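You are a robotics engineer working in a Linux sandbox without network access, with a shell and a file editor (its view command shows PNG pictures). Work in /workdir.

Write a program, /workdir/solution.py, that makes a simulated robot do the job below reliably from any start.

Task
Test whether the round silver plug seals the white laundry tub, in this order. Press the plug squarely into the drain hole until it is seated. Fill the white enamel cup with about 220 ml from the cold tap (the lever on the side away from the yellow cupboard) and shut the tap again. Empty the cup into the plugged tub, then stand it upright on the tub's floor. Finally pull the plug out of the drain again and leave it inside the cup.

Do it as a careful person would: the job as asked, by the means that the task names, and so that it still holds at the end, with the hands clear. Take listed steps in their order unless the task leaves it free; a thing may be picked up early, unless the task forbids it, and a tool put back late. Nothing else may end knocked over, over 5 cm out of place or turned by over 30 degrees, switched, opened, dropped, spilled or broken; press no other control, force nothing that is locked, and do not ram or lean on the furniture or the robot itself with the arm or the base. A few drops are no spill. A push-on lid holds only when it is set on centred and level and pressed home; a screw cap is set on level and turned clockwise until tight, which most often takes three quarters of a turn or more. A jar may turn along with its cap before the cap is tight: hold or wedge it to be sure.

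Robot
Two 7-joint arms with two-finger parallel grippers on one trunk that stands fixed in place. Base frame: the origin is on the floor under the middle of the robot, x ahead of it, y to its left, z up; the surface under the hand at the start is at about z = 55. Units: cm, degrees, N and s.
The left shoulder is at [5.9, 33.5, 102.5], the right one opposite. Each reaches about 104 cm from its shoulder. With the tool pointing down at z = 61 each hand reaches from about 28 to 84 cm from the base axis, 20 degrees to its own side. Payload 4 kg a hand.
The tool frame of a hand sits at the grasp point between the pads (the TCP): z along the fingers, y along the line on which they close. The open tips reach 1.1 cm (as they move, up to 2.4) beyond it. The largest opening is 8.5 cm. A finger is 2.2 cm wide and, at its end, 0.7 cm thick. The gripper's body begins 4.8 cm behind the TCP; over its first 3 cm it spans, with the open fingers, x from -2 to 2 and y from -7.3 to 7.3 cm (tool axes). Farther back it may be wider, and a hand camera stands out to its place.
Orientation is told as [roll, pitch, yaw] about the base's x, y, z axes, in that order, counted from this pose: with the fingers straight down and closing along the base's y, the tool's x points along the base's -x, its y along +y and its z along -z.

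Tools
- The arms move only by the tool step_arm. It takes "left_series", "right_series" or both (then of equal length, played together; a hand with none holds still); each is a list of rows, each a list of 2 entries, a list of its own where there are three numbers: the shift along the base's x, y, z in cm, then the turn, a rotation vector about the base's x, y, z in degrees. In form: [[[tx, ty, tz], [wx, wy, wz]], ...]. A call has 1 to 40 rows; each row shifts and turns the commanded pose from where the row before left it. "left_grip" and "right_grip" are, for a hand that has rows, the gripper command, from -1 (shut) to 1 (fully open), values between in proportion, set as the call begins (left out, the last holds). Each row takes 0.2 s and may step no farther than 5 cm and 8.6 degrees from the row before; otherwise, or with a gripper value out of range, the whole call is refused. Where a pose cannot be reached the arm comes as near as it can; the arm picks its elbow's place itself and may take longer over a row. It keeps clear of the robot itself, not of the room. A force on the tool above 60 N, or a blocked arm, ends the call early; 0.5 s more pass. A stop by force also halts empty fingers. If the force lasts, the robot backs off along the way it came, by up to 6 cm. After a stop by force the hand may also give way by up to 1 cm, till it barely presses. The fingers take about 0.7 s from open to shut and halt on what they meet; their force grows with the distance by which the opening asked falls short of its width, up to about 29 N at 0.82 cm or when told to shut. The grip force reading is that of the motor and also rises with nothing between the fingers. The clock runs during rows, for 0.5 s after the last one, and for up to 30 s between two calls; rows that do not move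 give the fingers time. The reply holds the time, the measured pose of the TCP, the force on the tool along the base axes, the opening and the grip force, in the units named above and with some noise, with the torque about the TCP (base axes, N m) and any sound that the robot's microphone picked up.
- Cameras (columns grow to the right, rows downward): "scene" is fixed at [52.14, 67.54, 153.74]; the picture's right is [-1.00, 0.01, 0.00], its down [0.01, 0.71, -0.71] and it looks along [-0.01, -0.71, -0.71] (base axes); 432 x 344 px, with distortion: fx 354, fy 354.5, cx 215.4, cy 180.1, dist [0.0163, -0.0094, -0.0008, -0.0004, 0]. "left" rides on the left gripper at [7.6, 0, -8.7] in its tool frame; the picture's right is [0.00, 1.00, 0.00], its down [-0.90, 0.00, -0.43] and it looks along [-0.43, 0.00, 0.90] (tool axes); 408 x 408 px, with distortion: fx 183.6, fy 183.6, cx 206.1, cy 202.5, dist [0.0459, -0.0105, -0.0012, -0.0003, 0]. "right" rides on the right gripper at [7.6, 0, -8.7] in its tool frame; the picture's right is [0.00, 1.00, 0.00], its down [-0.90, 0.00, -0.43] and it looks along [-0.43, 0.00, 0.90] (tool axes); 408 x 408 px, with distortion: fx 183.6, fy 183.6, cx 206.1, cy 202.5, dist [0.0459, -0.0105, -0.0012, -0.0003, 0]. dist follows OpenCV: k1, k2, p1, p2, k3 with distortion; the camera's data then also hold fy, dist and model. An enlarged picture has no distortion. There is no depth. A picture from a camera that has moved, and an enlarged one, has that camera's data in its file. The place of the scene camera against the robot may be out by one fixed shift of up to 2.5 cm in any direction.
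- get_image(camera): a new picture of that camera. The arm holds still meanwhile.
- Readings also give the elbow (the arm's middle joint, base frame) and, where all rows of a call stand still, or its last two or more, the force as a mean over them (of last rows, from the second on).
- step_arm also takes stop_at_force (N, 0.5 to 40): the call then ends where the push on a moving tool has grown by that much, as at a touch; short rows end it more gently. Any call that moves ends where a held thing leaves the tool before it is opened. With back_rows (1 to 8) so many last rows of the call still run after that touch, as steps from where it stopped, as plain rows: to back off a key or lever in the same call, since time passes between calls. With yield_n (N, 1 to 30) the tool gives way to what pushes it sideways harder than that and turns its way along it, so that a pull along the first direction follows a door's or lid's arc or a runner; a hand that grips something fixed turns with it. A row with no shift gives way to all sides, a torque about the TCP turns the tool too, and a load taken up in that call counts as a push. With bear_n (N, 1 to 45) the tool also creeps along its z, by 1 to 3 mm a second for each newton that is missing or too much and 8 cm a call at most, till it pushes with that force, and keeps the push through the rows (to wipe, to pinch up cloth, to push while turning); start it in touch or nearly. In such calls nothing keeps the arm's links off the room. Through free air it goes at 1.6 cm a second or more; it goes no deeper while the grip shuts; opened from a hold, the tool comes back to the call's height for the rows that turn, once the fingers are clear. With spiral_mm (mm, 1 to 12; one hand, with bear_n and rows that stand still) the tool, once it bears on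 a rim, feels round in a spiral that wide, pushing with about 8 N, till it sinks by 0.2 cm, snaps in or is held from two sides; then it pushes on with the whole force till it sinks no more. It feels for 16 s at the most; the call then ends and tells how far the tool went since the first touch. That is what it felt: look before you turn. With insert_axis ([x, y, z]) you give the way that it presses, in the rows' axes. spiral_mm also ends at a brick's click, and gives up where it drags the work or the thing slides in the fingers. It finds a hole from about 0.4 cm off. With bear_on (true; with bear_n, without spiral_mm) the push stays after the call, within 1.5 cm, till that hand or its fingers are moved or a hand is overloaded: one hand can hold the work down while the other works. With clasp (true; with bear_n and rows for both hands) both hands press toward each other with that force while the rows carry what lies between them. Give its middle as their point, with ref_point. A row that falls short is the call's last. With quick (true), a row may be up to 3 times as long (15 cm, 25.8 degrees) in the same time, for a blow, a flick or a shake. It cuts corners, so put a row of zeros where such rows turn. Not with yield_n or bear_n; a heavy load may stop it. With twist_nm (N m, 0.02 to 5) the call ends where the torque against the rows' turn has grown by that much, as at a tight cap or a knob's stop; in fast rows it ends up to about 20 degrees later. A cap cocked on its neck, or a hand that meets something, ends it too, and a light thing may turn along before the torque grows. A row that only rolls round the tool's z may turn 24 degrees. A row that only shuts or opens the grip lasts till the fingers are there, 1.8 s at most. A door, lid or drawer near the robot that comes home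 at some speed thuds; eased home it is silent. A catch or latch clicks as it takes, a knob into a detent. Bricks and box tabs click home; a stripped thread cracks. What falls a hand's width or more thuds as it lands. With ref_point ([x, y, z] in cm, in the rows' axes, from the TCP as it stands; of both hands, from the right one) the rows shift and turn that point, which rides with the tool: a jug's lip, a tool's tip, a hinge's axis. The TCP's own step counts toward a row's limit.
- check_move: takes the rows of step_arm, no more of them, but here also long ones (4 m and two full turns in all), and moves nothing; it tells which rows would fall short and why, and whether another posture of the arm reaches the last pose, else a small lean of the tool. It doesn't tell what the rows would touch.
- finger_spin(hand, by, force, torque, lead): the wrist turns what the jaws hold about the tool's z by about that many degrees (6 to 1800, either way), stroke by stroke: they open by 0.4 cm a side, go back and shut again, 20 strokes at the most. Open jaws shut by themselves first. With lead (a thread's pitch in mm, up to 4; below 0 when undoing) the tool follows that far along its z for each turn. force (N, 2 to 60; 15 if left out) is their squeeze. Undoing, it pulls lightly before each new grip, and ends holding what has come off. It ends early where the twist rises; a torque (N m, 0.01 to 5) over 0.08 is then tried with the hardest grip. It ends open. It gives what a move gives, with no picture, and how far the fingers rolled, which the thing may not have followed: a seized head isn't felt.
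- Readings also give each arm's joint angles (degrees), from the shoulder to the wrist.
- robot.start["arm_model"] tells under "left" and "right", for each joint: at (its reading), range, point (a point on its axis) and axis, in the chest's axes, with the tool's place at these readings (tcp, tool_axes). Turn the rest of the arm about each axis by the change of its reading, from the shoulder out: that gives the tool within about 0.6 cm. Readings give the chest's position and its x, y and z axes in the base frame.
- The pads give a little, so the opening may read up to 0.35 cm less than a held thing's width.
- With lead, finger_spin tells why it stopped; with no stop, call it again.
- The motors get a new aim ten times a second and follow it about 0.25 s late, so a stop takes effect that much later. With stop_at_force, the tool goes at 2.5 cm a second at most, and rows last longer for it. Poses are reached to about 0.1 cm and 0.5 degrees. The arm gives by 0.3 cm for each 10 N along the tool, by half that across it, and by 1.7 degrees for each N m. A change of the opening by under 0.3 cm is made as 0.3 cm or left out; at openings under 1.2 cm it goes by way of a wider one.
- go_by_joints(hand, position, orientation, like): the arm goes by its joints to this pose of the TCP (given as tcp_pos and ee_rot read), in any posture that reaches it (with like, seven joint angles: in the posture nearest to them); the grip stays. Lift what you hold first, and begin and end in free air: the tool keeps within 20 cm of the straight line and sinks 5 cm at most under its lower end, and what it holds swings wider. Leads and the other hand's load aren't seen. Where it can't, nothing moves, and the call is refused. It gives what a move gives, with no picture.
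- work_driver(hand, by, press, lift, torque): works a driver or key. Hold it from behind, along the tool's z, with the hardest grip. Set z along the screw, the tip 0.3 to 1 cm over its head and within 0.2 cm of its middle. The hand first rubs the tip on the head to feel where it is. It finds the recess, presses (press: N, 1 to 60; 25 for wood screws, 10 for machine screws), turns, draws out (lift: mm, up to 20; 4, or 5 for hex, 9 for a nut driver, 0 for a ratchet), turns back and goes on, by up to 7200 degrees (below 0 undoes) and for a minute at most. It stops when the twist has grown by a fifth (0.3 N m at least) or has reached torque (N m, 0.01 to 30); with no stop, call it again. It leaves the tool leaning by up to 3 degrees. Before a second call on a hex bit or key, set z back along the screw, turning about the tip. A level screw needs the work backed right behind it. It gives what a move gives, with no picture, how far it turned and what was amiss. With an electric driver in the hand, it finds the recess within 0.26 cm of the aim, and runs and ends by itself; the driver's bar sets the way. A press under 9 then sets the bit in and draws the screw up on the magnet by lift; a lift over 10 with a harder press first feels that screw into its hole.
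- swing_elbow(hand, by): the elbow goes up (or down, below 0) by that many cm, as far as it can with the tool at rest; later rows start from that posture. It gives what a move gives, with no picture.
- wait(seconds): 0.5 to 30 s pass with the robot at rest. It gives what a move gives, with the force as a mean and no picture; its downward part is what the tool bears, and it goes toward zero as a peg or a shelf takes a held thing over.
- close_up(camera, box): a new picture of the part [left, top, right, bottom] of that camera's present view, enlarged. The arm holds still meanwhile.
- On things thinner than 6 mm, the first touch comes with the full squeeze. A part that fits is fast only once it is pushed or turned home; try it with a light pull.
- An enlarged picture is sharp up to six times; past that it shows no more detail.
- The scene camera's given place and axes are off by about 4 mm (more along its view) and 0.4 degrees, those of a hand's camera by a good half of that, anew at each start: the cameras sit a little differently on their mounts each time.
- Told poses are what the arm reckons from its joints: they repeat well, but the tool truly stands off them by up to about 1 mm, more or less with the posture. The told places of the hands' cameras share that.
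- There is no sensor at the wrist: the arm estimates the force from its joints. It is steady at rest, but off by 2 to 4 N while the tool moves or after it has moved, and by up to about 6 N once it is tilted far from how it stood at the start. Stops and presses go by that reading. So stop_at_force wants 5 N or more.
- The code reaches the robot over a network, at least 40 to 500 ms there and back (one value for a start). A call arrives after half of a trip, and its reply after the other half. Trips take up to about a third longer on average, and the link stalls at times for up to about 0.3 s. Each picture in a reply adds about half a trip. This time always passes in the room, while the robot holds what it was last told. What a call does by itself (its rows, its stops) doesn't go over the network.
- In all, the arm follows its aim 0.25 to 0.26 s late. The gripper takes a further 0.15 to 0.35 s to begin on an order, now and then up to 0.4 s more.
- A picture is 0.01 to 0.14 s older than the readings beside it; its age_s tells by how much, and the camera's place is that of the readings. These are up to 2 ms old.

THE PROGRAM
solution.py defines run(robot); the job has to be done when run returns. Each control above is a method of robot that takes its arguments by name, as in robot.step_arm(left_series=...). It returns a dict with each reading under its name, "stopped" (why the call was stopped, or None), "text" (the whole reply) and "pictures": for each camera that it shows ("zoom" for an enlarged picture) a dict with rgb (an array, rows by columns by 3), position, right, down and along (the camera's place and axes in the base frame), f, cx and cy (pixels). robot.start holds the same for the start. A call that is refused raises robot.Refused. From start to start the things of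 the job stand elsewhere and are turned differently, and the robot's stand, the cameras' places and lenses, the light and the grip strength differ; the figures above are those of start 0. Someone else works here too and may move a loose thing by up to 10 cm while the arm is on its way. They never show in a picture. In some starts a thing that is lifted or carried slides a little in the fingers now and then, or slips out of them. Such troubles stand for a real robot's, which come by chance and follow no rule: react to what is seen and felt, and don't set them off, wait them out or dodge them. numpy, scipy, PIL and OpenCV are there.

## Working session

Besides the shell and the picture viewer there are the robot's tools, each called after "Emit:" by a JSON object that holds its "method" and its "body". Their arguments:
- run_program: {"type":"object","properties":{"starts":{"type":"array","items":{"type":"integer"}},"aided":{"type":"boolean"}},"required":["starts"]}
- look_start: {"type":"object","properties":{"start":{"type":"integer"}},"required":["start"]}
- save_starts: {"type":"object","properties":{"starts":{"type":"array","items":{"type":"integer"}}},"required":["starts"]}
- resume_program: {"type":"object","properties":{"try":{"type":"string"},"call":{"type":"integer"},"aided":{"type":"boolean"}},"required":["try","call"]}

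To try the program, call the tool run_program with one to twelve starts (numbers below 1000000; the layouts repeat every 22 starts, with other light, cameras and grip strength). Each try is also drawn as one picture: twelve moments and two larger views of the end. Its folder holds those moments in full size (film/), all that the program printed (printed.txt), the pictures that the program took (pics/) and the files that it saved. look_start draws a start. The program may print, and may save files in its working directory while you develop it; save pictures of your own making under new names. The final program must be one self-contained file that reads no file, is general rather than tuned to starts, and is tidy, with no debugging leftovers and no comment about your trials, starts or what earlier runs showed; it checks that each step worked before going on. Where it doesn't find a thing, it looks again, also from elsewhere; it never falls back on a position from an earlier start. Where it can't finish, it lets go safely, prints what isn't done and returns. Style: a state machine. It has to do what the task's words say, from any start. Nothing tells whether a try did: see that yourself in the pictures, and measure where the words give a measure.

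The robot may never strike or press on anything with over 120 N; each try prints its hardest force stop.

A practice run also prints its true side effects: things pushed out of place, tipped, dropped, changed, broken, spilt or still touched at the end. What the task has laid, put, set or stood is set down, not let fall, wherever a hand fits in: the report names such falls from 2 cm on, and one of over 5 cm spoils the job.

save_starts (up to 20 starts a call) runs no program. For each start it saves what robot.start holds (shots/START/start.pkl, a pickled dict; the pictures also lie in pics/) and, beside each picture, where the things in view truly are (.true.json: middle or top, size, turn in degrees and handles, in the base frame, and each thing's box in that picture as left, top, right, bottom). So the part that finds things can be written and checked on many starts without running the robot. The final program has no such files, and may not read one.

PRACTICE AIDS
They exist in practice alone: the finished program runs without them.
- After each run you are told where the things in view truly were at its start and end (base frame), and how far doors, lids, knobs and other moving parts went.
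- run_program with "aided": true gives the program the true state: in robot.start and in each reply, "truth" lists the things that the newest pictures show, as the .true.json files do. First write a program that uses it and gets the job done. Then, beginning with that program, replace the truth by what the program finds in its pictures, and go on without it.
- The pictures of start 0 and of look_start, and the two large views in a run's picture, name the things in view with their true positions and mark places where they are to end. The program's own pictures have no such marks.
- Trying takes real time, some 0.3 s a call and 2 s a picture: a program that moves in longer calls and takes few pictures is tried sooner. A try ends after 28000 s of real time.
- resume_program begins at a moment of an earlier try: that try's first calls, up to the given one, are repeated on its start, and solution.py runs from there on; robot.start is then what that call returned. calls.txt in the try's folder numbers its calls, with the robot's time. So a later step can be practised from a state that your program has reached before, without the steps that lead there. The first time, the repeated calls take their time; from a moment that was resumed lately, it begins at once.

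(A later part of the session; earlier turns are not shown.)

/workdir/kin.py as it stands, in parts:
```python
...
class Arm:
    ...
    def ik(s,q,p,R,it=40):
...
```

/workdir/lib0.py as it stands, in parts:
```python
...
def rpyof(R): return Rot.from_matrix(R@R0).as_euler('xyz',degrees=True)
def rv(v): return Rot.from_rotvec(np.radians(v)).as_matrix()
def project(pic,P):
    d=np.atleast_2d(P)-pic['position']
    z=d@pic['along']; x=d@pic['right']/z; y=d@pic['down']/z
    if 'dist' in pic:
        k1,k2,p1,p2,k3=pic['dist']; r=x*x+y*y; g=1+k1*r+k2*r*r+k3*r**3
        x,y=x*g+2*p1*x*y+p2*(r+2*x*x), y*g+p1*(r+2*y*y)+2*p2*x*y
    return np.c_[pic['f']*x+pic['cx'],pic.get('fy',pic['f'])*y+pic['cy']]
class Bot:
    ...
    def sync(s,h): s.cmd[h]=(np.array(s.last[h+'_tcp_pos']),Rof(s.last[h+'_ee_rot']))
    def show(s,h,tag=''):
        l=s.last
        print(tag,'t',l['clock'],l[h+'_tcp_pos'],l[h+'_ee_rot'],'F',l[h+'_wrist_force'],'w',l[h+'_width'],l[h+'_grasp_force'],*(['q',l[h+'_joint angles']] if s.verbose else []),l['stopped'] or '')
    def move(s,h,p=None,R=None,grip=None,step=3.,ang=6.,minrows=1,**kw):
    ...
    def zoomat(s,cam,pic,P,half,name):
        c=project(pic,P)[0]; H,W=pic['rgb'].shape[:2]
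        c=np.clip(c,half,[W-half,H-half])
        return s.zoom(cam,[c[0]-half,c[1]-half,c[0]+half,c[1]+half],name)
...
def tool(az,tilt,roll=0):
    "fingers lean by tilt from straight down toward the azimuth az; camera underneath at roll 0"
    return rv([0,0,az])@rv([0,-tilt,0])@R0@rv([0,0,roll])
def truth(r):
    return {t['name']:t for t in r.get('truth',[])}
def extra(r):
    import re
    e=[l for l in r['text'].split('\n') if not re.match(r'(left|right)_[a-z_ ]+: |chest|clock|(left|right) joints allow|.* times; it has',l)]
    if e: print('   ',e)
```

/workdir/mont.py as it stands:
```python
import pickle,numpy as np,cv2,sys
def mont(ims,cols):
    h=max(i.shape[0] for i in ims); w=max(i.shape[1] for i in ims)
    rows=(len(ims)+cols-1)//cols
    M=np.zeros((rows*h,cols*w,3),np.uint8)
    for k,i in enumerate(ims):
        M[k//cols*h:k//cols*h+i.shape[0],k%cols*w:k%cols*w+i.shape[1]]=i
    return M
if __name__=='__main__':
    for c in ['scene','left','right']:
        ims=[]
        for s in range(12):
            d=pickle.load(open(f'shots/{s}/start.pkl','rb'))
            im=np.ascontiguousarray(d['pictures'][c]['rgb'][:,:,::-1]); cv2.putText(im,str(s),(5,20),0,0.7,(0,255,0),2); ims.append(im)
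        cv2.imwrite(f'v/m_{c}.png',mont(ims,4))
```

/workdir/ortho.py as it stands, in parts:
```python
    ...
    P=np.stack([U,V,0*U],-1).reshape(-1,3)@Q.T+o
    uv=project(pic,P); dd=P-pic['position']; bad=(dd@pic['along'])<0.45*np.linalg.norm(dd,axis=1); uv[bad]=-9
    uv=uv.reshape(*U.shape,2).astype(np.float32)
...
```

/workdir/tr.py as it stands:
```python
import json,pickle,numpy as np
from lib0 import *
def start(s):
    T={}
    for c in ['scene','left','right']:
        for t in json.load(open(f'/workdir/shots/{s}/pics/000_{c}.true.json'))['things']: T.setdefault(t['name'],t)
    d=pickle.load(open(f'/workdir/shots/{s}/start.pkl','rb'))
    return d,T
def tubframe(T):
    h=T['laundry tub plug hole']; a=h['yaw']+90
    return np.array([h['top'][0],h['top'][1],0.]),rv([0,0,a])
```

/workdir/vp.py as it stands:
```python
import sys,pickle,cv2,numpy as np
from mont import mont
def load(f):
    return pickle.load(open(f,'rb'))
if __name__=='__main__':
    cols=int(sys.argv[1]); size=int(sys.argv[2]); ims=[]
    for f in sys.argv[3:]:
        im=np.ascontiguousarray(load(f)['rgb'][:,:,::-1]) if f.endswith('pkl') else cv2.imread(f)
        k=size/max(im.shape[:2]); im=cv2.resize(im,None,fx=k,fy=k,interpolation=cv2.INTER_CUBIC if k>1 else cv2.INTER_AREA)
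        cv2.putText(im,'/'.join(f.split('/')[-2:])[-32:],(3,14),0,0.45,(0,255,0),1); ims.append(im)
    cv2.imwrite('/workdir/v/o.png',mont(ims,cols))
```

Emit:
{"method": "run_program", "body": {"starts": [13]}}

```text
start 13: the program ran to its end; ended at 68 s after 22 calls; force stops 0; side effects: none; picture: runs/012_start13/film.png
truly, at the start (base frame, cm): plug middle [87.1, 6.9, 87.3], turned 130.0 degrees; laundry tub plug hole top [61.3, 0.0, 55.0], turned -90.0 degrees; mixing cup middle [63.2, -9.9, 59.0], turned -77.0 degrees; laundry tub middle [64.4, 0.0, 43.0], turned -90.0 degrees; laundry tub inside top [58.3, 0.0, 55.0], turned -90.0 degrees
truly, at the end (base frame, cm): plug middle [87.1, 6.9, 87.3], turned 130.0 degrees; laundry tub plug hole top [61.3, 0.0, 55.0], turned -90.0 degrees; mixing cup middle [63.2, -9.9, 59.0], turned -77.0 degrees; laundry tub middle [64.4, 0.0, 43.0], turned -90.0 degrees; laundry tub inside top [58.3, 0.0, 55.0], turned -90.0 degrees; tap spout middle [80.7, 0.0, 113.0], turned to 0.0 degrees (shut 0.0, open 60.0)
truly, parts that move: tap spout turns from 0 (shut) to 60 (open) degrees: 0 at the start, 0 to 0 on the way, 0 at the end
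, -6.9, 93.9, 122.6, -96.9, 117.7] 
fk err [[ 0.00013207  0.02332094 -0.03622505]]
move t 16.3 [45.03, -20.03, 105.05] [0.0, 0.0, 0.1] F [1.0, 0.0, -1.1] w 1.87 0.1 q [5.1, 15.5, -17.3, 88.3, 4.7, 76.9, 157.1] 
plan [ -17.    68.4 -124.6   86.8   65.5  117.   175. ] [7.37941867]
go t 26.7 [45.01, -20.04, 105.0] [0.0, -0.1, 90.1] F [-0.2, 0.1, -0.6] w 1.87 0.0 q [60.1, 20.0, 58.7, 90.3, 162.7, -79.6, 90.3] 
fk err [[-0.01118853 -0.00722117 -0.05871179]]
plan [ 67.5  25.5  74.   90.5 155.3 -82.8  98.2] [3.37405156e-14]
go t 28.8 [45.03, -19.98, 104.97] [0.1, 0.2, 90.2] F [-0.5, 0.1, -0.9] w 1.87 0.1 q [69.1, 28.5, 79.3, 90.4, 152.1, -84.7, 101.8] 
fk err [[-0.02021932 -0.01028174 -0.05381654]]
plan [ 70.   28.8  79.3  89.9 151.6 -84.9 100.6] [1.44861861e-14]
go t 29.6 [45.03, -19.0, 104.96] [0.1, 0.2, 90.2] F [-0.3, -0.5, -1.2] w 1.87 0.0 q [70.4, 30.3, 81.5, 89.8, 150.2, -85.9, 102.2] 
fk err [[ 0.03501477 -0.04439208 -0.00299303]]
plan [ 61.   20.4  58.5  89.7 -17.6  79.8 -90.9] [5.72987263e-14]
go t 42.7 [45.05, -18.99, 104.95] [-0.2, 0.1, 90.0] F [0.8, 0.1, -0.1] w 1.87 0.0 q [60.5, 20.1, 57.5, 89.8, -17.1, 79.4, -91.4] 
fk err [[0.0024266  0.02183908 0.01117976]]
move t 45.2 [45.04, -18.99, 104.95] [-0.2, 0.1, 90.1] F [1.0, 0.0, -0.1] w 1.87 0.0 q [60.5, 20.1, 57.5, 89.8, -17.1, 79.4, -91.4] 
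move t 47.8 [45.04, -18.99, 104.95] [-0.2, 0.1, 90.1] F [1.0, 0.0, -0.1] w 1.87 0.1 q [60.5, 20.1, 57.5, 89.8, -17.1, 79.4, -91.4] 
move t 50.3 [45.04, -18.99, 104.95] [-0.2, 0.1, 90.1] F [0.9, 0.1, -0.1] w 1.87 0.0 q [60.5, 20.1, 57.5, 89.8, -17.1, 79.4, -91.4] 
move t 52.9 [45.04, -18.99, 104.95] [-0.2, 0.1, 90.1] F [1.0, 0.2, -0.1] w 1.87 0.1 q [60.5, 20.1, 57.5, 89.8, -17.1, 79.4, -91.4] 
move t 55.5 [45.04, -18.99, 104.95] [-0.2, 0.1, 90.1] F [0.9, 0.2, -0.2] w 1.87 0.0 q [60.5, 20.1, 57.5, 89.8, -17.1, 79.4, -91.4] 
move t 58.0 [45.04, -18.99, 104.95] [-0.2, 0.1, 90.1] F [0.9, 0.1, -0.1] w 1.87 0.1 q [60.5, 20.1, 57.5, 89.8, -17.1, 79.4, -91.4] 
 t 59.9 [45.04, -19.0, 104.97] [-0.1, 0.1, 90.1] F [1.1, -0.2, -0.1] w 1.87 0.1 q [71.6, 34.0, 87.8, 90.1, -34.0, 88.5, -73.3] 
move t 62.5 [45.04, -19.01, 104.99] [-0.1, 0.1, 90.1] F [1.2, -0.2, 0.2] w 1.87 0.1 q [71.6, 34.0, 87.7, 90.1, -33.9, 88.5, -73.4] 
move t 65.0 [45.04, -19.01, 104.99] [-0.1, 0.1, 90.1] F [1.1, 0.0, 0.0] w 1.87 0.0 q [71.6, 34.0, 87.7, 90.1, -33.9, 88.5, -73.4] 
move t 67.6 [45.04, -19.01, 104.99] [-0.1, 0.1, 90.1] F [1.1, -0.2, 0.0] w 1.87 0.0 q [71.6, 34.0, 87.7, 90.1, -33.9, 88.5, -73.4]
```

```bash
cd /workdir; d=$(ls -d runs/*|tail -1); head -7 $d/printed.txt; cat > grid.py <<'E'
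from vp import *; from lib0 import *
import sys
d=sys.argv[1]; ims=[]
for n,k in (('h1',12),('h3',12),('h4',30)):
    pic=load(f'{d}/{n}.pkl'); W=700
    X,Z=np.meshgrid((np.arange(W)-W/2)/k,(np.arange(W)[::-1]-90)/k)
    P=np.stack([45+X,-20+0*X,105+Z],-1).reshape(-1,3); uv=project(pic,P).reshape(W,W,2).astype(np.float32)
    im=cv2.remap((255*(pic['rgb'][:,:,::-1]/255)**0.55).astype(np.uint8),uv[...,0],uv[...,1],1)
    st=5 if k<20 else 1
    for x in range(-25,26,st):
        c=int(W/2+x*k)
        if 0<=c<W: im[::5,c]=(0,255,0); cv2.putText(im,str(x),(c,10),0,.35,(0,255,255))
    for z in range(-5,55,st):
        c=int(W-1-90-z*k)
        if 0<=c<W: im[c,::5]=(0,255,0); cv2.putText(im,str(z),(0,c),0,.35,(0,255,255))
    ims.append(im); print(pic['position'])
cv2.imwrite('v/o.png',mont(ims,3))
E
python3 grid.py $d
```

```text
plan [  6.1  15.4 -16.   88.4   4.3  76.8 157.4] [9.02991786e-16]
go t 1.6 [45.05, -20.06, 105.01] [0.0, 0.1, 0.1] F [0.6, 0.4, -1.1] w 8.51 0.1 q [5.1, 15.6, -17.3, 88.3, 4.6, 76.9, 157.2] 
fk err [[-0.01253609  0.04829813 -0.0296573 ]]
plan [-24.4  17.5  -4.3  94.  122.1 -97.5 118. ] [3.41083805e-14]
go t 13.9 [44.98, 19.96, 118.03] [0.4, -65.0, -90.5] F [-1.5, -1.7, 1.6] w 8.51 0.1 q [-26.3, 17.7, -6.9, 93.9, 122.6, -96.9, 117.7] 
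fk err [[ 0.00013207  0.02332094 -0.03622505]]
move t 16.3 [45.03, -20.03, 105.05] [0.0, 0.0, 0.1] F [1.0, 0.0, -1.1] w 1.87 0.1 q [5.1, 15.5, -17.3, 88.3, 4.7, 76.9, 157.1] 
[ 45.04  31.06 114.84]
[ 45.06  31.08 114.83]
[ 45.06  31.08 114.83]
```

View /workdir/v/o.png

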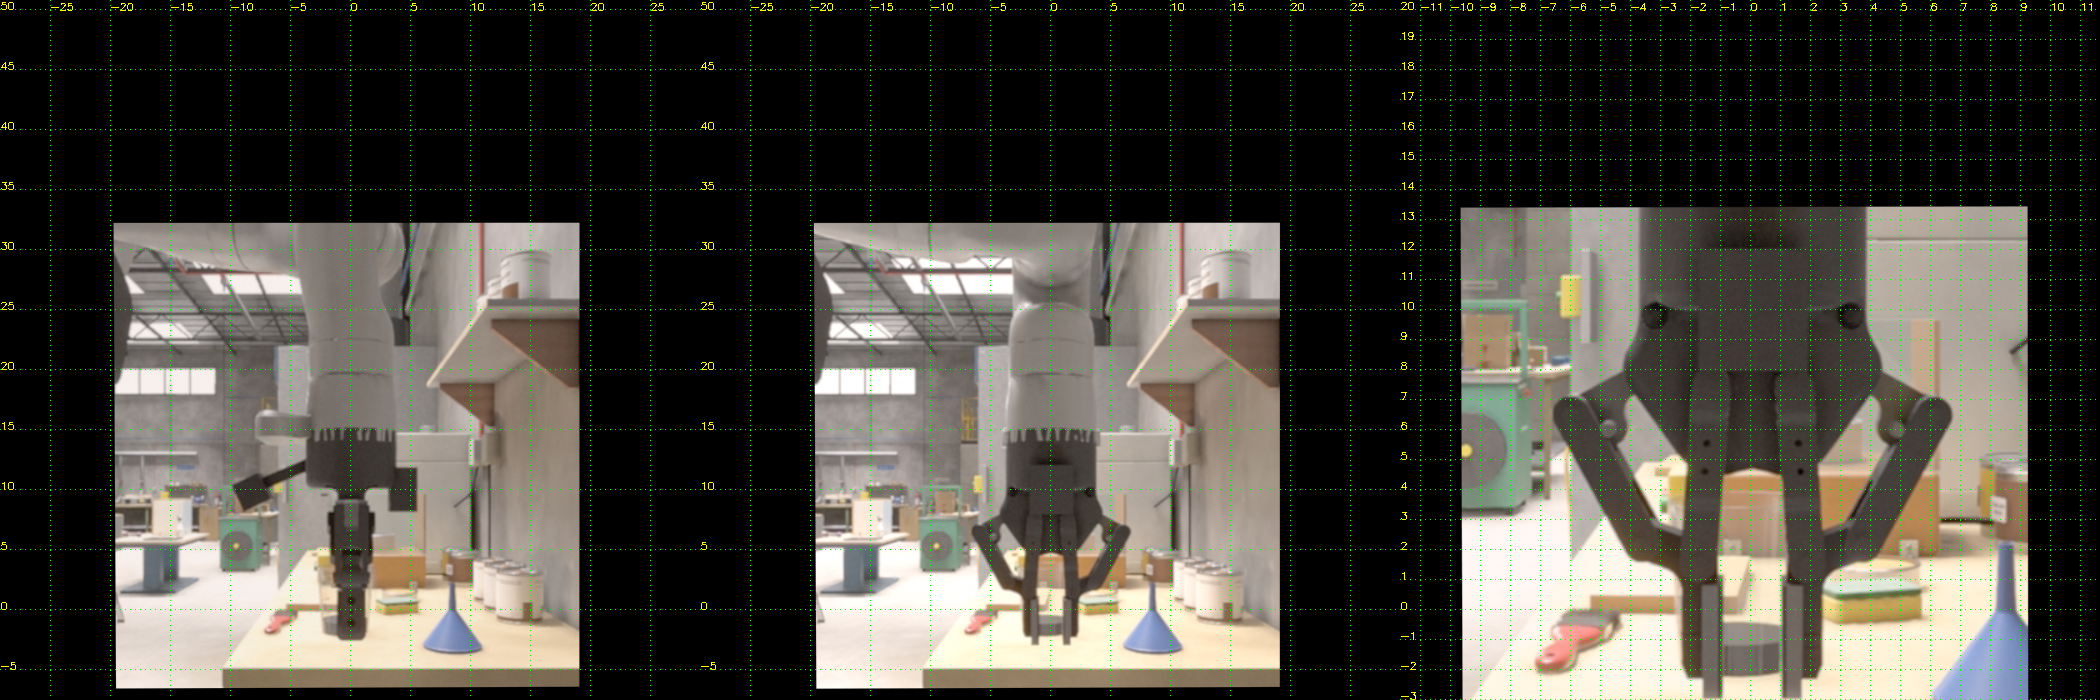

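```bash
cd /workdir; cat > t1.py <<'E'
from tr import *; from kin import *
d,T=start(0)
A={h:Arm(d['arm_model'][h],np.array(d['chest position'])) for h in ('left','right')}
data=[('right',[-19.9,14.3,-53.1,79.0,11.5,92.0,148.1],[12.5,38.1,-45.8,72.0,26.7,80.4,123.7]),
('right',[12.5,38.1,-45.8,72.0,26.7,80.4,123.7],[17.8, 60.2, -32.1, 90.1, 43.0, 42.5, 110.5]),
('right',[12.3, 38.0, -46.1, 72.2, 26.8, 80.2, 123.6],[-1.5, 26.1, -29.8, 117.3, 133.1, 17.0, 51.8]),
('left',[-10.1, 16.3, -45.5, 80.6, 11.6, 87.8, 145.3],[-2.2, 42.9, -38.2, 51.5, 24.8, 92.3, 153.1]),
('left',[-2.2, 42.9, -38.2, 51.5, 24.8, 92.3, 153.1],[-2.4, 32.8, -27.5, 100.3, 49.5, 20.8, 135.8]),
('left',[23.5, 26.9, -4.7, 94.0, 16.2, 35.9, 151.7],[24.1, 42.5, -19.6, 94.7, 32.2, 21.9, 156.4]),
('left',[24.1,42.5,-19.6,94.7,32.2,21.9,156.4],[38.7,67.6,4.0,93.3,36.8,-7.5,144.5]),
('left',[13.1, 51.0, -8.1, 52.5, 11.7, 52.1, 168.1],[23.5, 26.9, -4.7, 94.0, 16.2, 35.9, 151.7])]
for h,q0,q1 in data:
    a=A[h]; p0,R0_,_,_=a.fk(q0); p1,R1,_,_=a.fk(q1); w=Rot.from_matrix(R1[0]@R0_[0].T).as_rotvec(); q=q0
    for t in np.linspace(0,1,31)[1:]:
        q,e=a.ik(q,p0+t*(p1-p0),Rot.from_rotvec(w*t).as_matrix()@R0_,4)
    print(q[0].round(1),q1,'elbow',(a.fk(q)[2][0,3]-a.fk(q1)[2][0,3]).round(1))
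E
python3 t1.py
```

```text
[ 12.4  38.2 -46.   72.   26.8  80.4 123.6] [12.5, 38.1, -45.8, 72.0, 26.7, 80.4, 123.7] elbow [ 0. -0. -0.]
[ 17.8  60.2 -32.   90.1  42.9  42.5 110.6] [17.8, 60.2, -32.1, 90.1, 43.0, 42.5, 110.5] elbow [-0.  0.  0.]
[ -3.4  26.7 -32.5 117.2 130.7  18.   54.8] [-1.5, 26.1, -29.8, 117.3, 133.1, 17.0, 51.8] elbow [ 0.3 -0.6 -0.2]
[ -2.2  42.9 -38.2  51.5  24.8  92.3 153.1] [-2.2, 42.9, -38.2, 51.5, 24.8, 92.3, 153.1] elbow [-0. -0.  0.]
[ -2.4  32.8 -27.5 100.3  49.4  20.8 135.8] [-2.4, 32.8, -27.5, 100.3, 49.5, 20.8, 135.8] elbow [-0. -0.  0.]
[ 27.6  41.6 -13.9  94.9  22.4  20.4 164.5] [24.1, 42.5, -19.6, 94.7, 32.2, 21.9, 156.4] elbow [-1.1 -1.4  0.4]
[ 38.2  67.6   3.3  93.3  33.5  -7.2 148.2] [38.7, 67.6, 4.0, 93.3, 36.8, -7.5, 144.5] elbow [0.2 0.3 0. ]
[ 23.8  26.9  -4.2  94.   15.8  35.8 152. ] [23.5, 26.9, -4.7, 94.0, 16.2, 35.9, 151.7] elbow [-0.  -0.1  0. ]
```

```bash
cd /workdir; cat >> lib0.py <<'E'
from kin import Arm
def arms(robot):
    st=robot.start if 'arm_model' in robot.start else pickle.load(open('/workdir/shots/0/start.pkl','rb'))
    return {h:Arm(st['arm_model'][h],np.array(st['chest position'])) for h in ('left','right')}
def go(b,A,h,p,R,q0):
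    q,e=A[h].ik(q0,np.array(p,float),R); q=q[0]; print('plan',q.round(1),e)
    b.last=b.r.go_by_joints(hand=h,position=[float(x) for x in p],orientation=rpyof(R).tolist(),like=q.tolist()); b.sync(h); b.show(h,'go'); extra(b.last)
E
cat > solution.py <<'E'
import sys; sys.path.insert(0,'/workdir')
from lib0 import *
def run(robot):
    b=Bot(robot); A=arms(robot)
    cup=np.array([65.4,-5.0,60.])
    b.move('left',[54,8,90],tool(-48,5),grip=1)
    pl=b.pic('left','w')
    h='right'
    piv=np.array([83.5,-12.2,91]); g=np.array([83.5,-12.2,97.5]); R=tool(25,70,180); z=R[:,2]
    go(b,A,h,[50,-35,108],tool(10,45,180),[0,20,0,100,0,30,0])
    b.move(h,g-z*10,R,grip=0)
    b.move(h,g-z*1.0,step=1.5)
    b.move(h,grip=-1,minrows=4)
    b.zoomat('left',pl,cup,34,'w0')
    a=10; Q=rv([0,-a,0])
    b.move(h,piv+Q@(g-z*1.0-piv),Q@R,step=1)
    p=b.pic('right',f's{a}'); T=truth(b.last); print(T.get('cold tap',{}).get('now'))
    for k in range(1,16):
        r=robot.wait(seconds=1.5); print(k,r['clock']); extra(r)
        b.zoomat('left',pl,cup,34,f'w{k}')
    b.move(h,g-z*1.0,R,step=1)
    p=b.pic('right',f's{a}'); T=truth(b.last); print(T.get('cold tap',{}).get('now'))
    for k in range(16,20):
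        r=robot.wait(seconds=1); print(k,r['clock'])
        b.zoomat('left',pl,cup,34,f'w{k}')
E
```

```text
(no output)
```

Emit:
{"method": "resume_program", "body": {"try": "runs/008_start3", "call": 72, "aided": true}}

```text
start 3: the program ran to its end; ended at 192 s after 49 calls; force stops 0; side effects: sink tap cold is still touched; picture: runs/013_start3/film.png
truly, at the start (base frame, cm): plug middle [80.2, 12.9, 87.3], turned -152.0 degrees; laundry tub plug hole top [56.3, -5.0, 55.0], turned -90.0 degrees; mixing cup middle [68.0, -5.5, 59.0], turned -77.0 degrees; laundry tub middle [59.5, -5.0, 43.0], turned -90.0 degrees; laundry tub inside top [53.3, -5.0, 55.0], turned -90.0 degrees; tap spout middle [75.7, -5.0, 113.0], turned to 0.0 degrees (shut 0.0, open 60.0)
truly, at the end (base frame, cm): plug middle [56.1, -5.2, 56.3], turned 176.0 degrees; laundry tub plug hole top [56.3, -5.0, 55.0], turned -90.0 degrees; mixing cup middle [65.9, -6.5, 59.0], turned -72.0 degrees; laundry tub middle [59.5, -5.0, 43.0], turned -90.0 degrees; laundry tub inside top [53.3, -5.0, 55.0], turned -90.0 degrees; cold tap middle [83.4, -11.3, 93.1], turned to 3.2 degrees (shut 0.0, open 85.0); hot tap middle [83.5, 1.4, 93.1], turned to 0.0 degrees (shut 0.0, open 85.0); tap spout middle [75.7, -5.0, 113.0], turned to 0.0 degrees (shut 0.0, open 60.0)
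truly, parts that move: tap spout turns from 0 (shut) to 60 (open) degrees: 0 at the start, 0 to 0 on the way, 0 at the end; hot tap turns from 0 (shut) to 85 (open) degrees: 0 at the start, 0 to 0 on the way, 0 at the end; cold tap turns from 0 (shut) to 85 (open) degrees: -0 at the start, -0 to 11.9 on the way, 3.2 at the end
move t 119.7 [54.02, 7.98, 89.91] [-0.3, -4.9, -47.9] F [-0.1, 2.1, -1.1] w 8.51 0.1 
plan [-16.4  -6.5  -1.4 123.8 -42.   26.7  57. ] [3.31316608e-14]
go t 127.2 [50.0, -35.0, 108.0] [0.0, 44.9, -170.1] F [-1.1, 0.6, 0.8] w 8.51 0.1 
move t 130.9 [74.95, -16.12, 100.92] [0.0, 70.1, -154.8] F [-2.6, -0.4, 0.3] w 4.22 0.1 
move t 133.1 [82.59, -12.57, 97.91] [-0.1, 70.0, -154.9] F [-2.3, -0.3, -0.6] w 4.22 0.0 
move t 135.2 [82.59, -12.61, 97.93] [-3.1, 70.1, -157.7] F [-2.3, -0.8, -0.3] w 1.48 26.6 
move t 137.0 [81.4, -12.6, 97.67] [15.9, 78.9, -139.5] F [-3.1, -3.5, 0.9] w 1.48 26.8 
10.4
1 139.9
2 142.8
3 145.7
4 148.5
5 151.4
6 154.3
7 157.2
8 160.1
9 162.9
10 165.8
11 168.7
12 171.6
13 174.5
14 177.4
15 180.2
move t 182.2 [82.37, -12.55, 97.86] [-3.7, 70.0, -158.2] F [-9.0, 0.6, -0.1] w 1.41 26.6 
3.2
16 184.5
17 186.9
18 189.3
19 191.7
```

```bash
cd /workdir; d=$(ls -d runs/*|tail -1); python3 vp.py 4 400 $d/w{0,2,4,6,8,10,12,14,15,16,17,19}.pkl
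```

```text
(no output)
```

View /workdir/v/o.png

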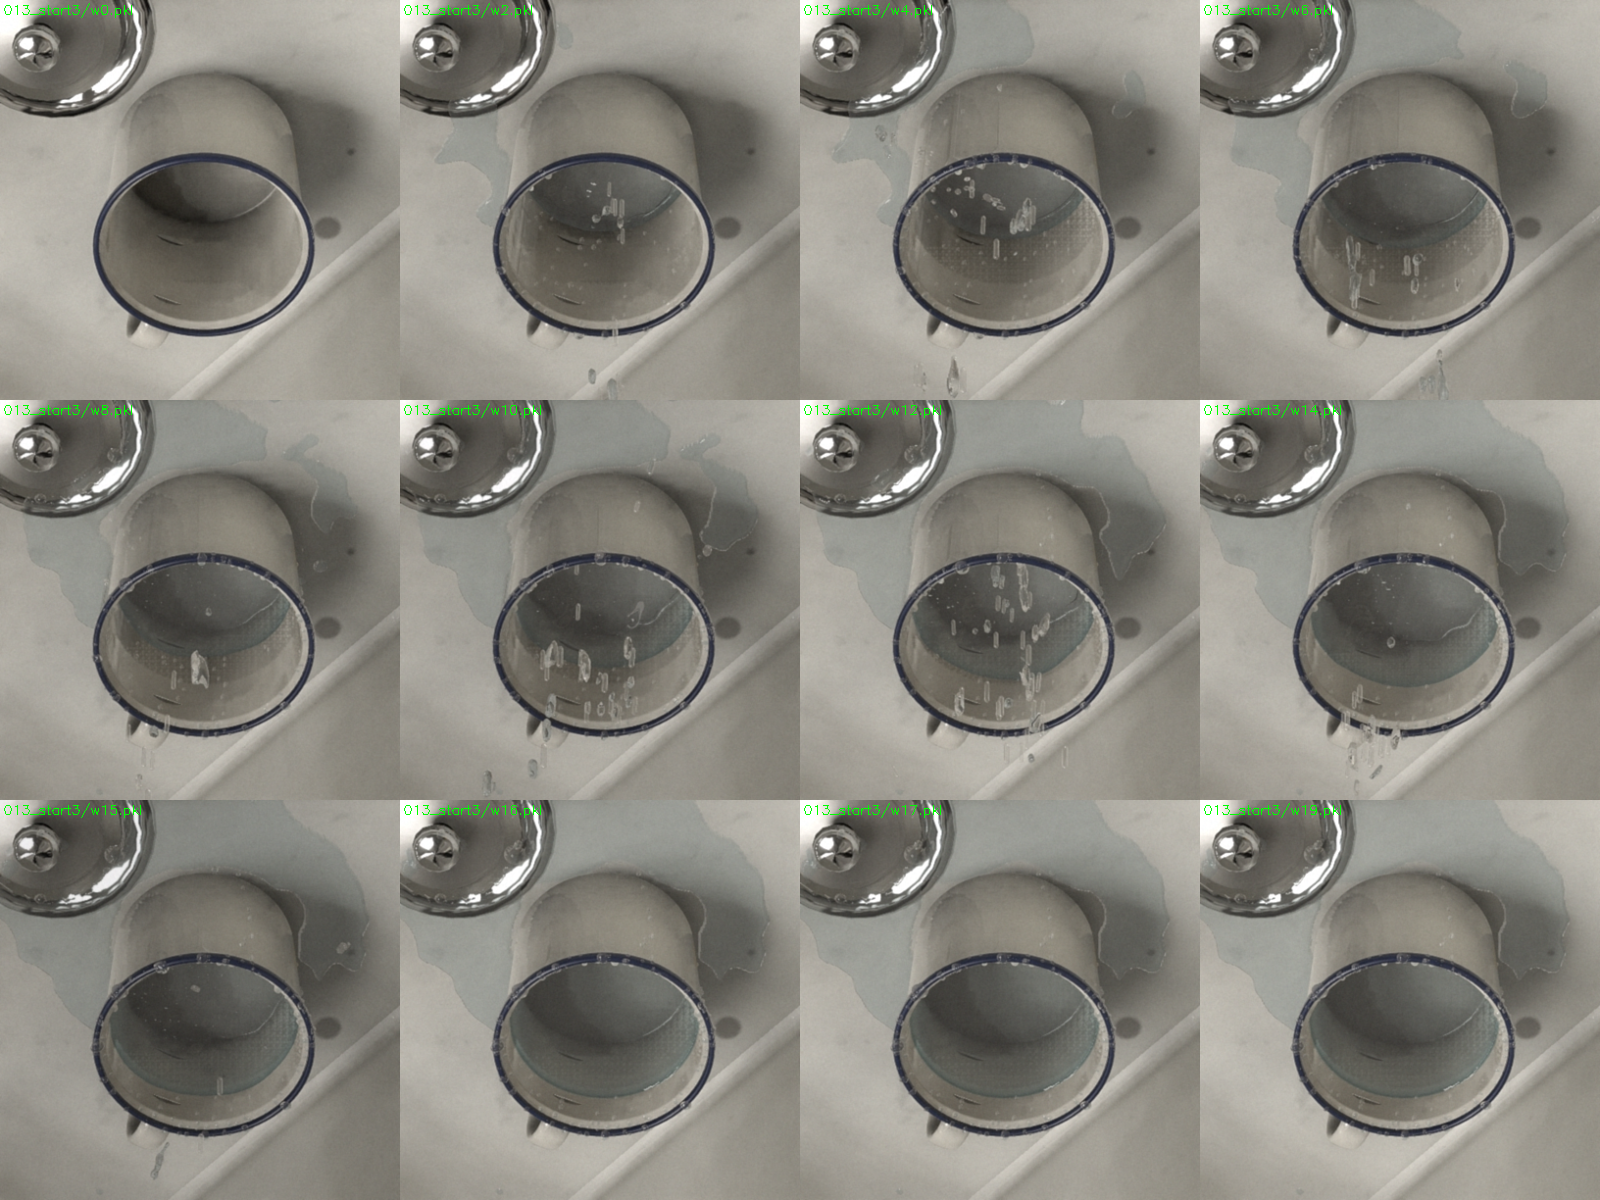

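```bash
cd /workdir; d=$(ls -d runs/*|tail -1); ls $d/film; python3 vp.py 2 800 $d/film/0[69]*.png $d/s10.pkl $d/w.pkl
```

```text
00_117s.png
01_127s.png
02_135s.png
03_135s.png
04_143s.png
05_151s.png
06_160s.png
07_169s.png
08_178s.png
09_178s.png
10_187s.png
11_192s.png
```

View /workdir/v/o.png

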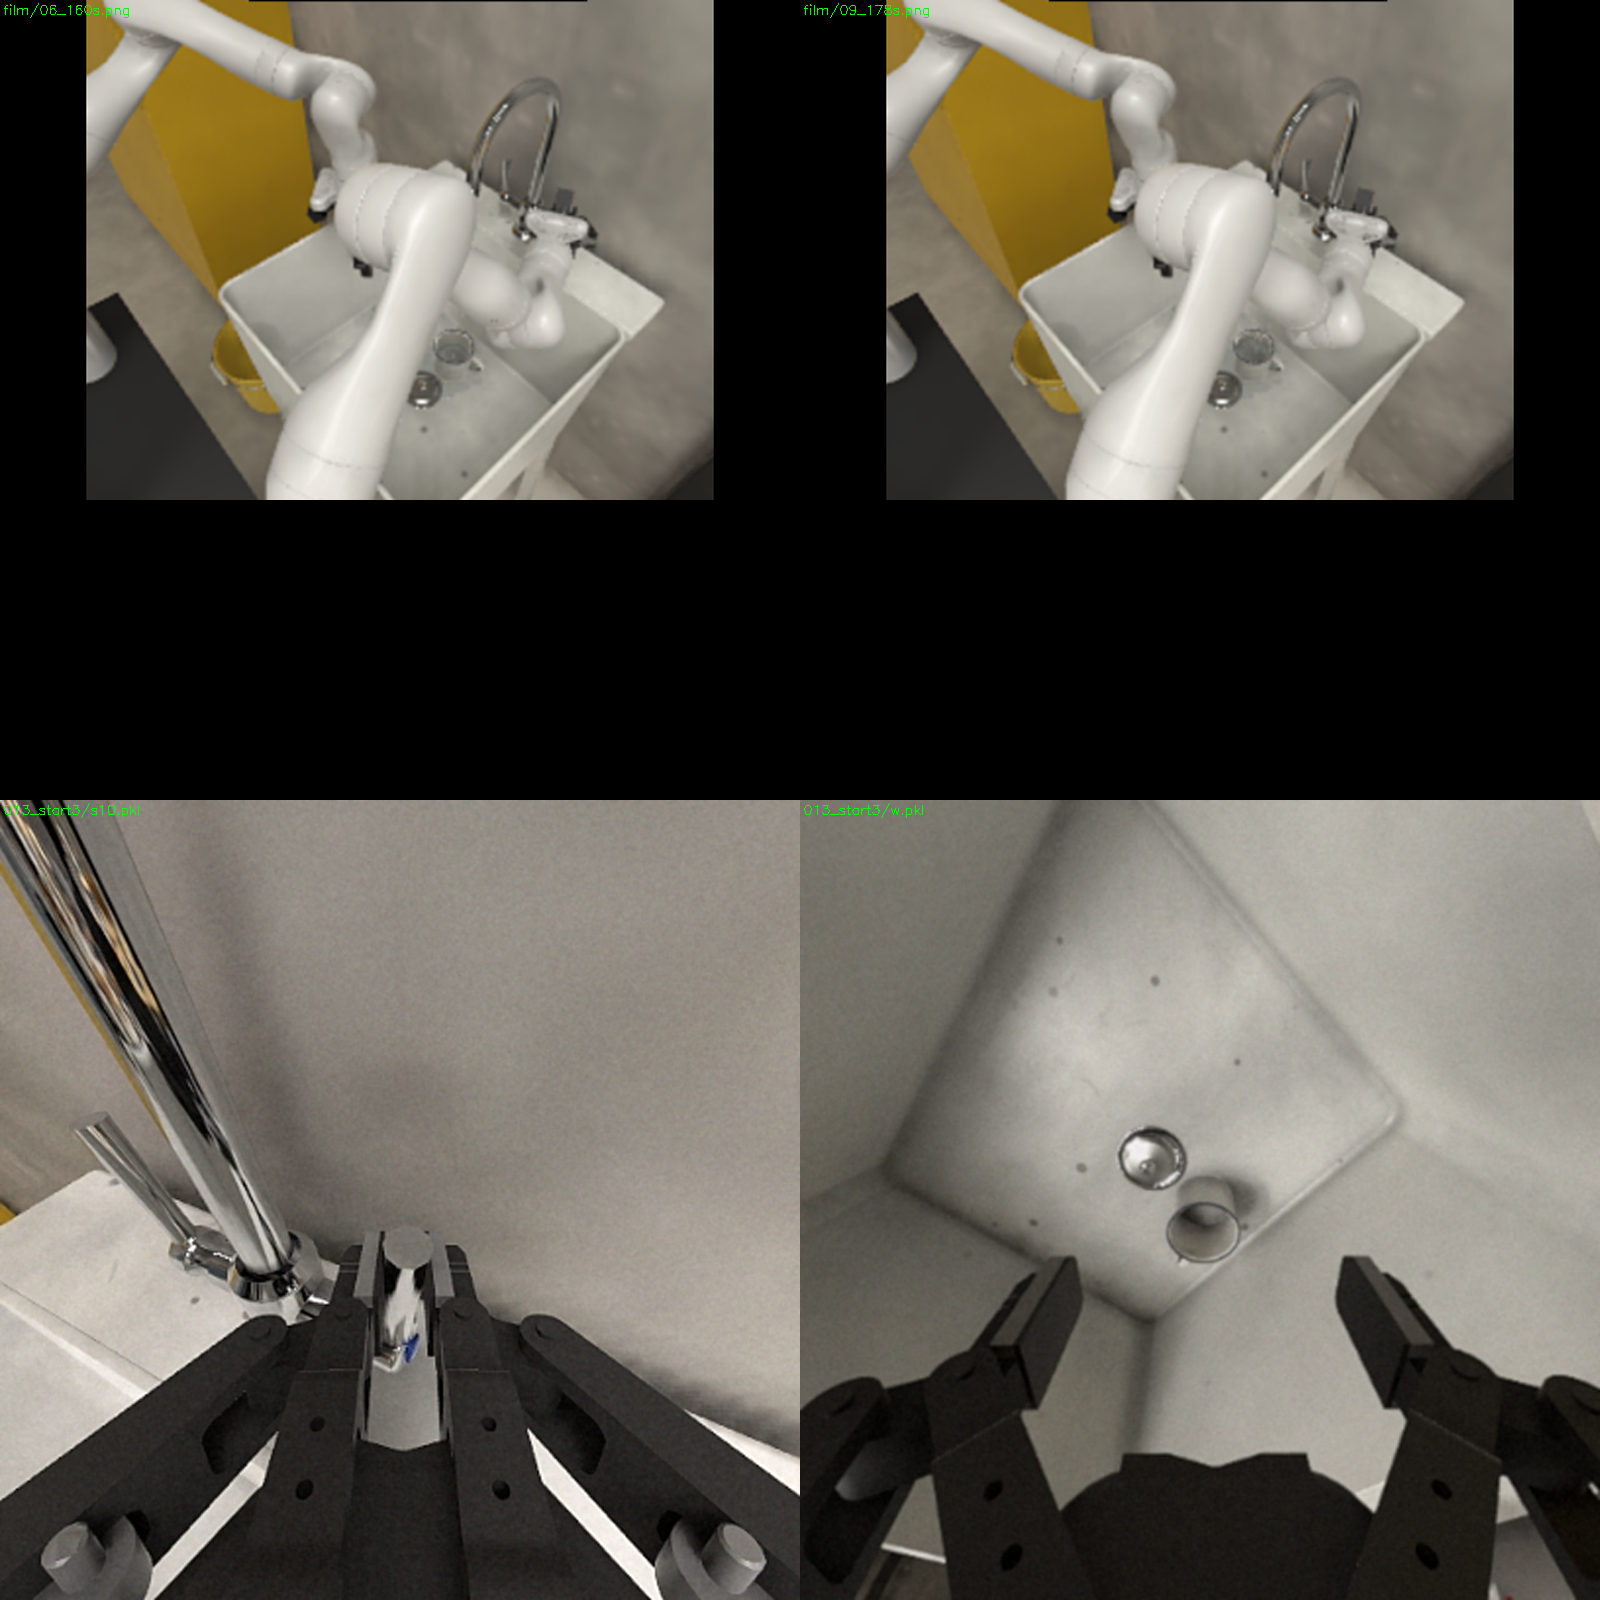

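```bash
cd /workdir; d=$(ls -d runs/*|tail -1); sed -n 72,82p $d/calls.txt; cat > solution.py <<'E'
import sys; sys.path.insert(0,'/workdir')
from lib0 import *
def run(robot):
    b=Bot(robot); A=arms(robot)
    cup=np.array([65.4,-5.0,60.])
    b.move('left',[52,10,94],tool(-48,35),grip=1)
    pl=b.pic('left','w')
    h='right'
    piv=np.array([83.5,-12.2,91]); g=np.array([83.5,-12.2,97.5]); R=tool(25,70,180); z=R[:,2]
    for a in (5,7,9,11,14,20):
        Q=rv([0,-a,0])
        b.move(h,piv+Q@(g-z*1.0-piv),Q@R,step=1)
        p=b.pic('right',f's{a}'); T=truth(b.last); print(T.get('cold tap',{}).get('now'))
        b.zoomat('left',pl,[64.5,-5,92],90,f'u{a}')
        b.zoomat('left',pl,[64.5,-5,68],60,f'w{a}')
    b.move(h,g-z*1.0,R,step=1)
E
```

```text
72 117.5 s get_image
73 119.7 s step_arm
74 120.0 s get_image
75 127.2 s go_by_joints
76 130.9 s step_arm
77 133.1 s step_arm
78 135.2 s step_arm
79 135.6 s close_up
80 137.0 s step_arm
81 137.4 s get_image
82 139.9 s wait
```

Emit:
{"method": "resume_program", "body": {"try": "runs/013_start3", "call": 78, "aided": true}}

```text
start 3: the program ran to its end; ended at 156 s after 27 calls; force stops 0; side effects: sink tap cold is still touched; picture: runs/014_start3/film.png
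truly, at the start (base frame, cm): plug middle [80.2, 12.9, 87.3], turned -152.0 degrees; laundry tub plug hole top [56.3, -5.0, 55.0], turned -90.0 degrees; mixing cup middle [68.0, -5.5, 59.0], turned -77.0 degrees; laundry tub middle [59.5, -5.0, 43.0], turned -90.0 degrees; laundry tub inside top [53.3, -5.0, 55.0], turned -90.0 degrees; tap spout middle [75.7, -5.0, 113.0], turned to 0.0 degrees (shut 0.0, open 60.0)
truly, at the end (base frame, cm): plug middle [56.1, -5.2, 56.3], turned 176.0 degrees; laundry tub plug hole top [56.3, -5.0, 55.0], turned -90.0 degrees; mixing cup middle [65.9, -6.5, 59.0], turned -72.0 degrees; laundry tub middle [59.5, -5.0, 43.0], turned -90.0 degrees; laundry tub inside top [53.3, -5.0, 55.0], turned -90.0 degrees; cold tap middle [83.4, -11.3, 93.1], turned to 2.8 degrees (shut 0.0, open 85.0); hot tap middle [83.5, 1.4, 93.1], turned to 0.0 degrees (shut 0.0, open 85.0); tap spout middle [75.7, -5.0, 113.0], turned to -0.0 degrees (shut 0.0, open 60.0)
truly, parts that move: tap spout turns from 0 (shut) to 60 (open) degrees: 0 at the start, 0 to 0 on the way, -0 at the end; hot tap turns from 0 (shut) to 85 (open) degrees: 0 at the start, 0 to 0 on the way, 0 at the end; cold tap turns from 0 (shut) to 85 (open) degrees: -0 at the start, -0 to 20.5 on the way, 2.8 at the end
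move t 137.3 [52.09, 9.97, 94.02] [0.1, -35.1, -48.0] F [0.8, 1.0, -1.3] w 8.51 0.0 
move t 138.9 [81.96, -12.6, 97.82] [6.4, 74.6, -149.1] F [-5.0, -0.5, 1.3] w 1.52 26.6 
5.3
move t 141.5 [81.75, -12.62, 97.76] [12.0, 76.1, -143.6] F [-2.7, -0.8, 2.4] w 1.52 26.8 
7.4
move t 144.1 [81.56, -12.6, 97.68] [17.8, 77.6, -137.8] F [-4.1, -1.8, 1.5] w 1.52 26.8 
9.1
move t 146.7 [81.34, -12.61, 97.62] [25.1, 79.1, -130.9] F [-4.4, -2.2, 2.6] w 1.52 27.0 
11.1
move t 149.3 [81.01, -12.6, 97.51] [39.2, 80.7, -116.9] F [-3.0, -2.2, 2.5] w 1.52 27.0 
14.0
move t 152.2 [80.32, -12.62, 97.19] [80.4, 81.7, -76.1] F [-2.7, -1.4, 2.6] w 1.52 26.5 
20.3
move t 155.4 [82.36, -12.55, 97.9] [-0.6, 69.9, -155.7] F [-10.6, -2.0, 3.5] w 1.48 27.0
```

```bash
cd /workdir; d=$(ls -d runs/*|tail -1); python3 vp.py 6 330 $d/u{5,7,9,11,14,20}.pkl $d/w{5,7,9,11,14,20}.pkl
```

```text
(no output)
```

View /workdir/v/o.png

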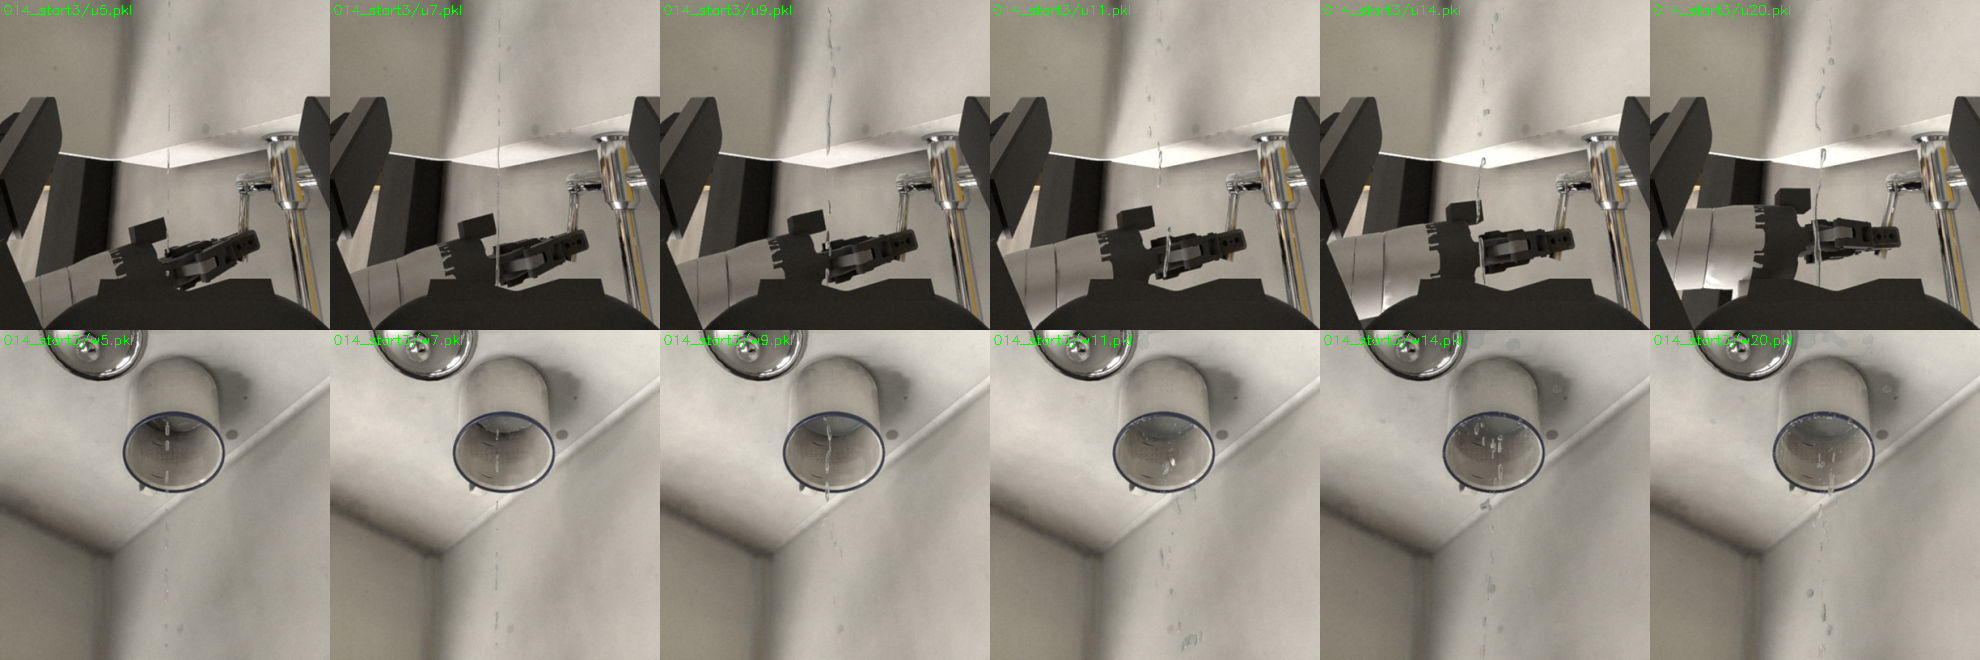

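```bash
cd /workdir; cat > solution.py <<'E'
import sys; sys.path.insert(0,'/workdir')
from lib0 import *
def run(robot):
    b=Bot(robot); A=arms(robot); h='left'
    p=b.pic(h,'x'); t=truth(b.last)['mixing cup']; print(t)
    cup=np.array([65.4,-5.0,59.])
    def look(name,cam,R,half=60,tgt=cup):
        b.move(h,np.array(cam)-R@[7.6,0,-8.7],R); p=b.pic(h,name+'f'); b.zoomat(h,p,tgt,half,name)
    b.move(h,[52,5,90],tool(-48,0),grip=1)
    look('top',[58,1,92],tool(-48,-10),40)
    look('top2',[56,4,82],tool(-48,0),55)
    b.move(h,[52,5,75],tool(-48,20))
    look('side',[46,1,63],tool(-18,30),65)
    look('side2',[46,1,61],tool(-18,30),65)
E
```

```text
(no output)
```

Emit:
{"method": "resume_program", "body": {"try": "runs/008_start3", "call": 72, "aided": true}}

```text
start 3: the program ran to its end; ended at 135 s after 15 calls; force stops 0; side effects: sink tap spout was changed; picture: runs/015_start3/film.png
truly, at the start (base frame, cm): plug middle [80.2, 12.9, 87.3], turned -152.0 degrees; laundry tub plug hole top [56.3, -5.0, 55.0], turned -90.0 degrees; mixing cup middle [68.0, -5.5, 59.0], turned -77.0 degrees; laundry tub middle [59.5, -5.0, 43.0], turned -90.0 degrees; laundry tub inside top [53.3, -5.0, 55.0], turned -90.0 degrees; tap spout middle [75.7, -5.0, 113.0], turned to 0.0 degrees (shut 0.0, open 60.0)
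truly, at the end (base frame, cm): plug middle [56.1, -5.2, 56.3], turned 176.0 degrees; laundry tub plug hole top [56.3, -5.0, 55.0], turned -90.0 degrees; mixing cup middle [65.9, -6.5, 59.0], turned -72.0 degrees; laundry tub middle [59.5, -5.0, 43.0], turned -90.0 degrees; laundry tub inside top [53.3, -5.0, 55.0], turned -90.0 degrees
truly, parts that move: tap spout turns from 0 (shut) to 60 (open) degrees: 0 at the start, 0 to 17.5 on the way, 17.5 at the end; hot tap turns from 0 (shut) to 85 (open) degrees: 0 at the start, 0 to 0 on the way, 0 at the end; cold tap turns from 0 (shut) to 85 (open) degrees: -0 at the start, -0 to -0 on the way, -0 at the end
{'name': 'mixing cup', 'centre': [65.9, -6.5, 59.0], 'size': [11.8, 8.6, 8.0], 'yaw': -72.0, 'tilt': 0, 'foot_top_z': [55.0, 63.0], 'handles': [[67.6, -11.9, 60.1]]}
move t 120.2 [52.1, 4.93, 89.92] [-0.1, 0.1, -48.1] F [-0.7, 1.4, -0.8] w 8.51 0.1 
move t 124.0 [60.9, -2.47, 82.99] [0.1, 8.8, -47.8] F [-0.1, 1.2, -0.5] w 8.51 0.1 
    ['left hand out of reach, approached as far as the arm can: row 6 (row 6: joint 7 at its end (1 is at the shoulder); short by 1.8 cm and 1.0 degrees)', 'the left forearm leant on something, up to 4 N']
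move t 126.7 [59.92, -0.74, 74.18] [0.1, -1.2, -47.8] F [-0.9, -0.2, -0.9] w 8.51 0.1 
move t 129.6 [50.82, 5.94, 75.92] [-0.1, -21.6, -47.7] F [0.4, -0.5, 0.3] w 8.51 0.1 
move t 131.7 [55.27, -1.47, 60.23] [0.0, -31.4, -18.0] F [1.0, 1.2, -0.4] w 8.51 0.0 
move t 133.7 [55.26, -1.46, 58.16] [0.0, -31.4, -18.1] F [-0.1, 0.6, 0.6] w 8.51 0.0
```

```bash
cd /workdir; d=$(ls -d runs/*|tail -1); python3 vp.py 2 700 $d/{top,top2,side,side2}.pkl
```

```text
(no output)
```

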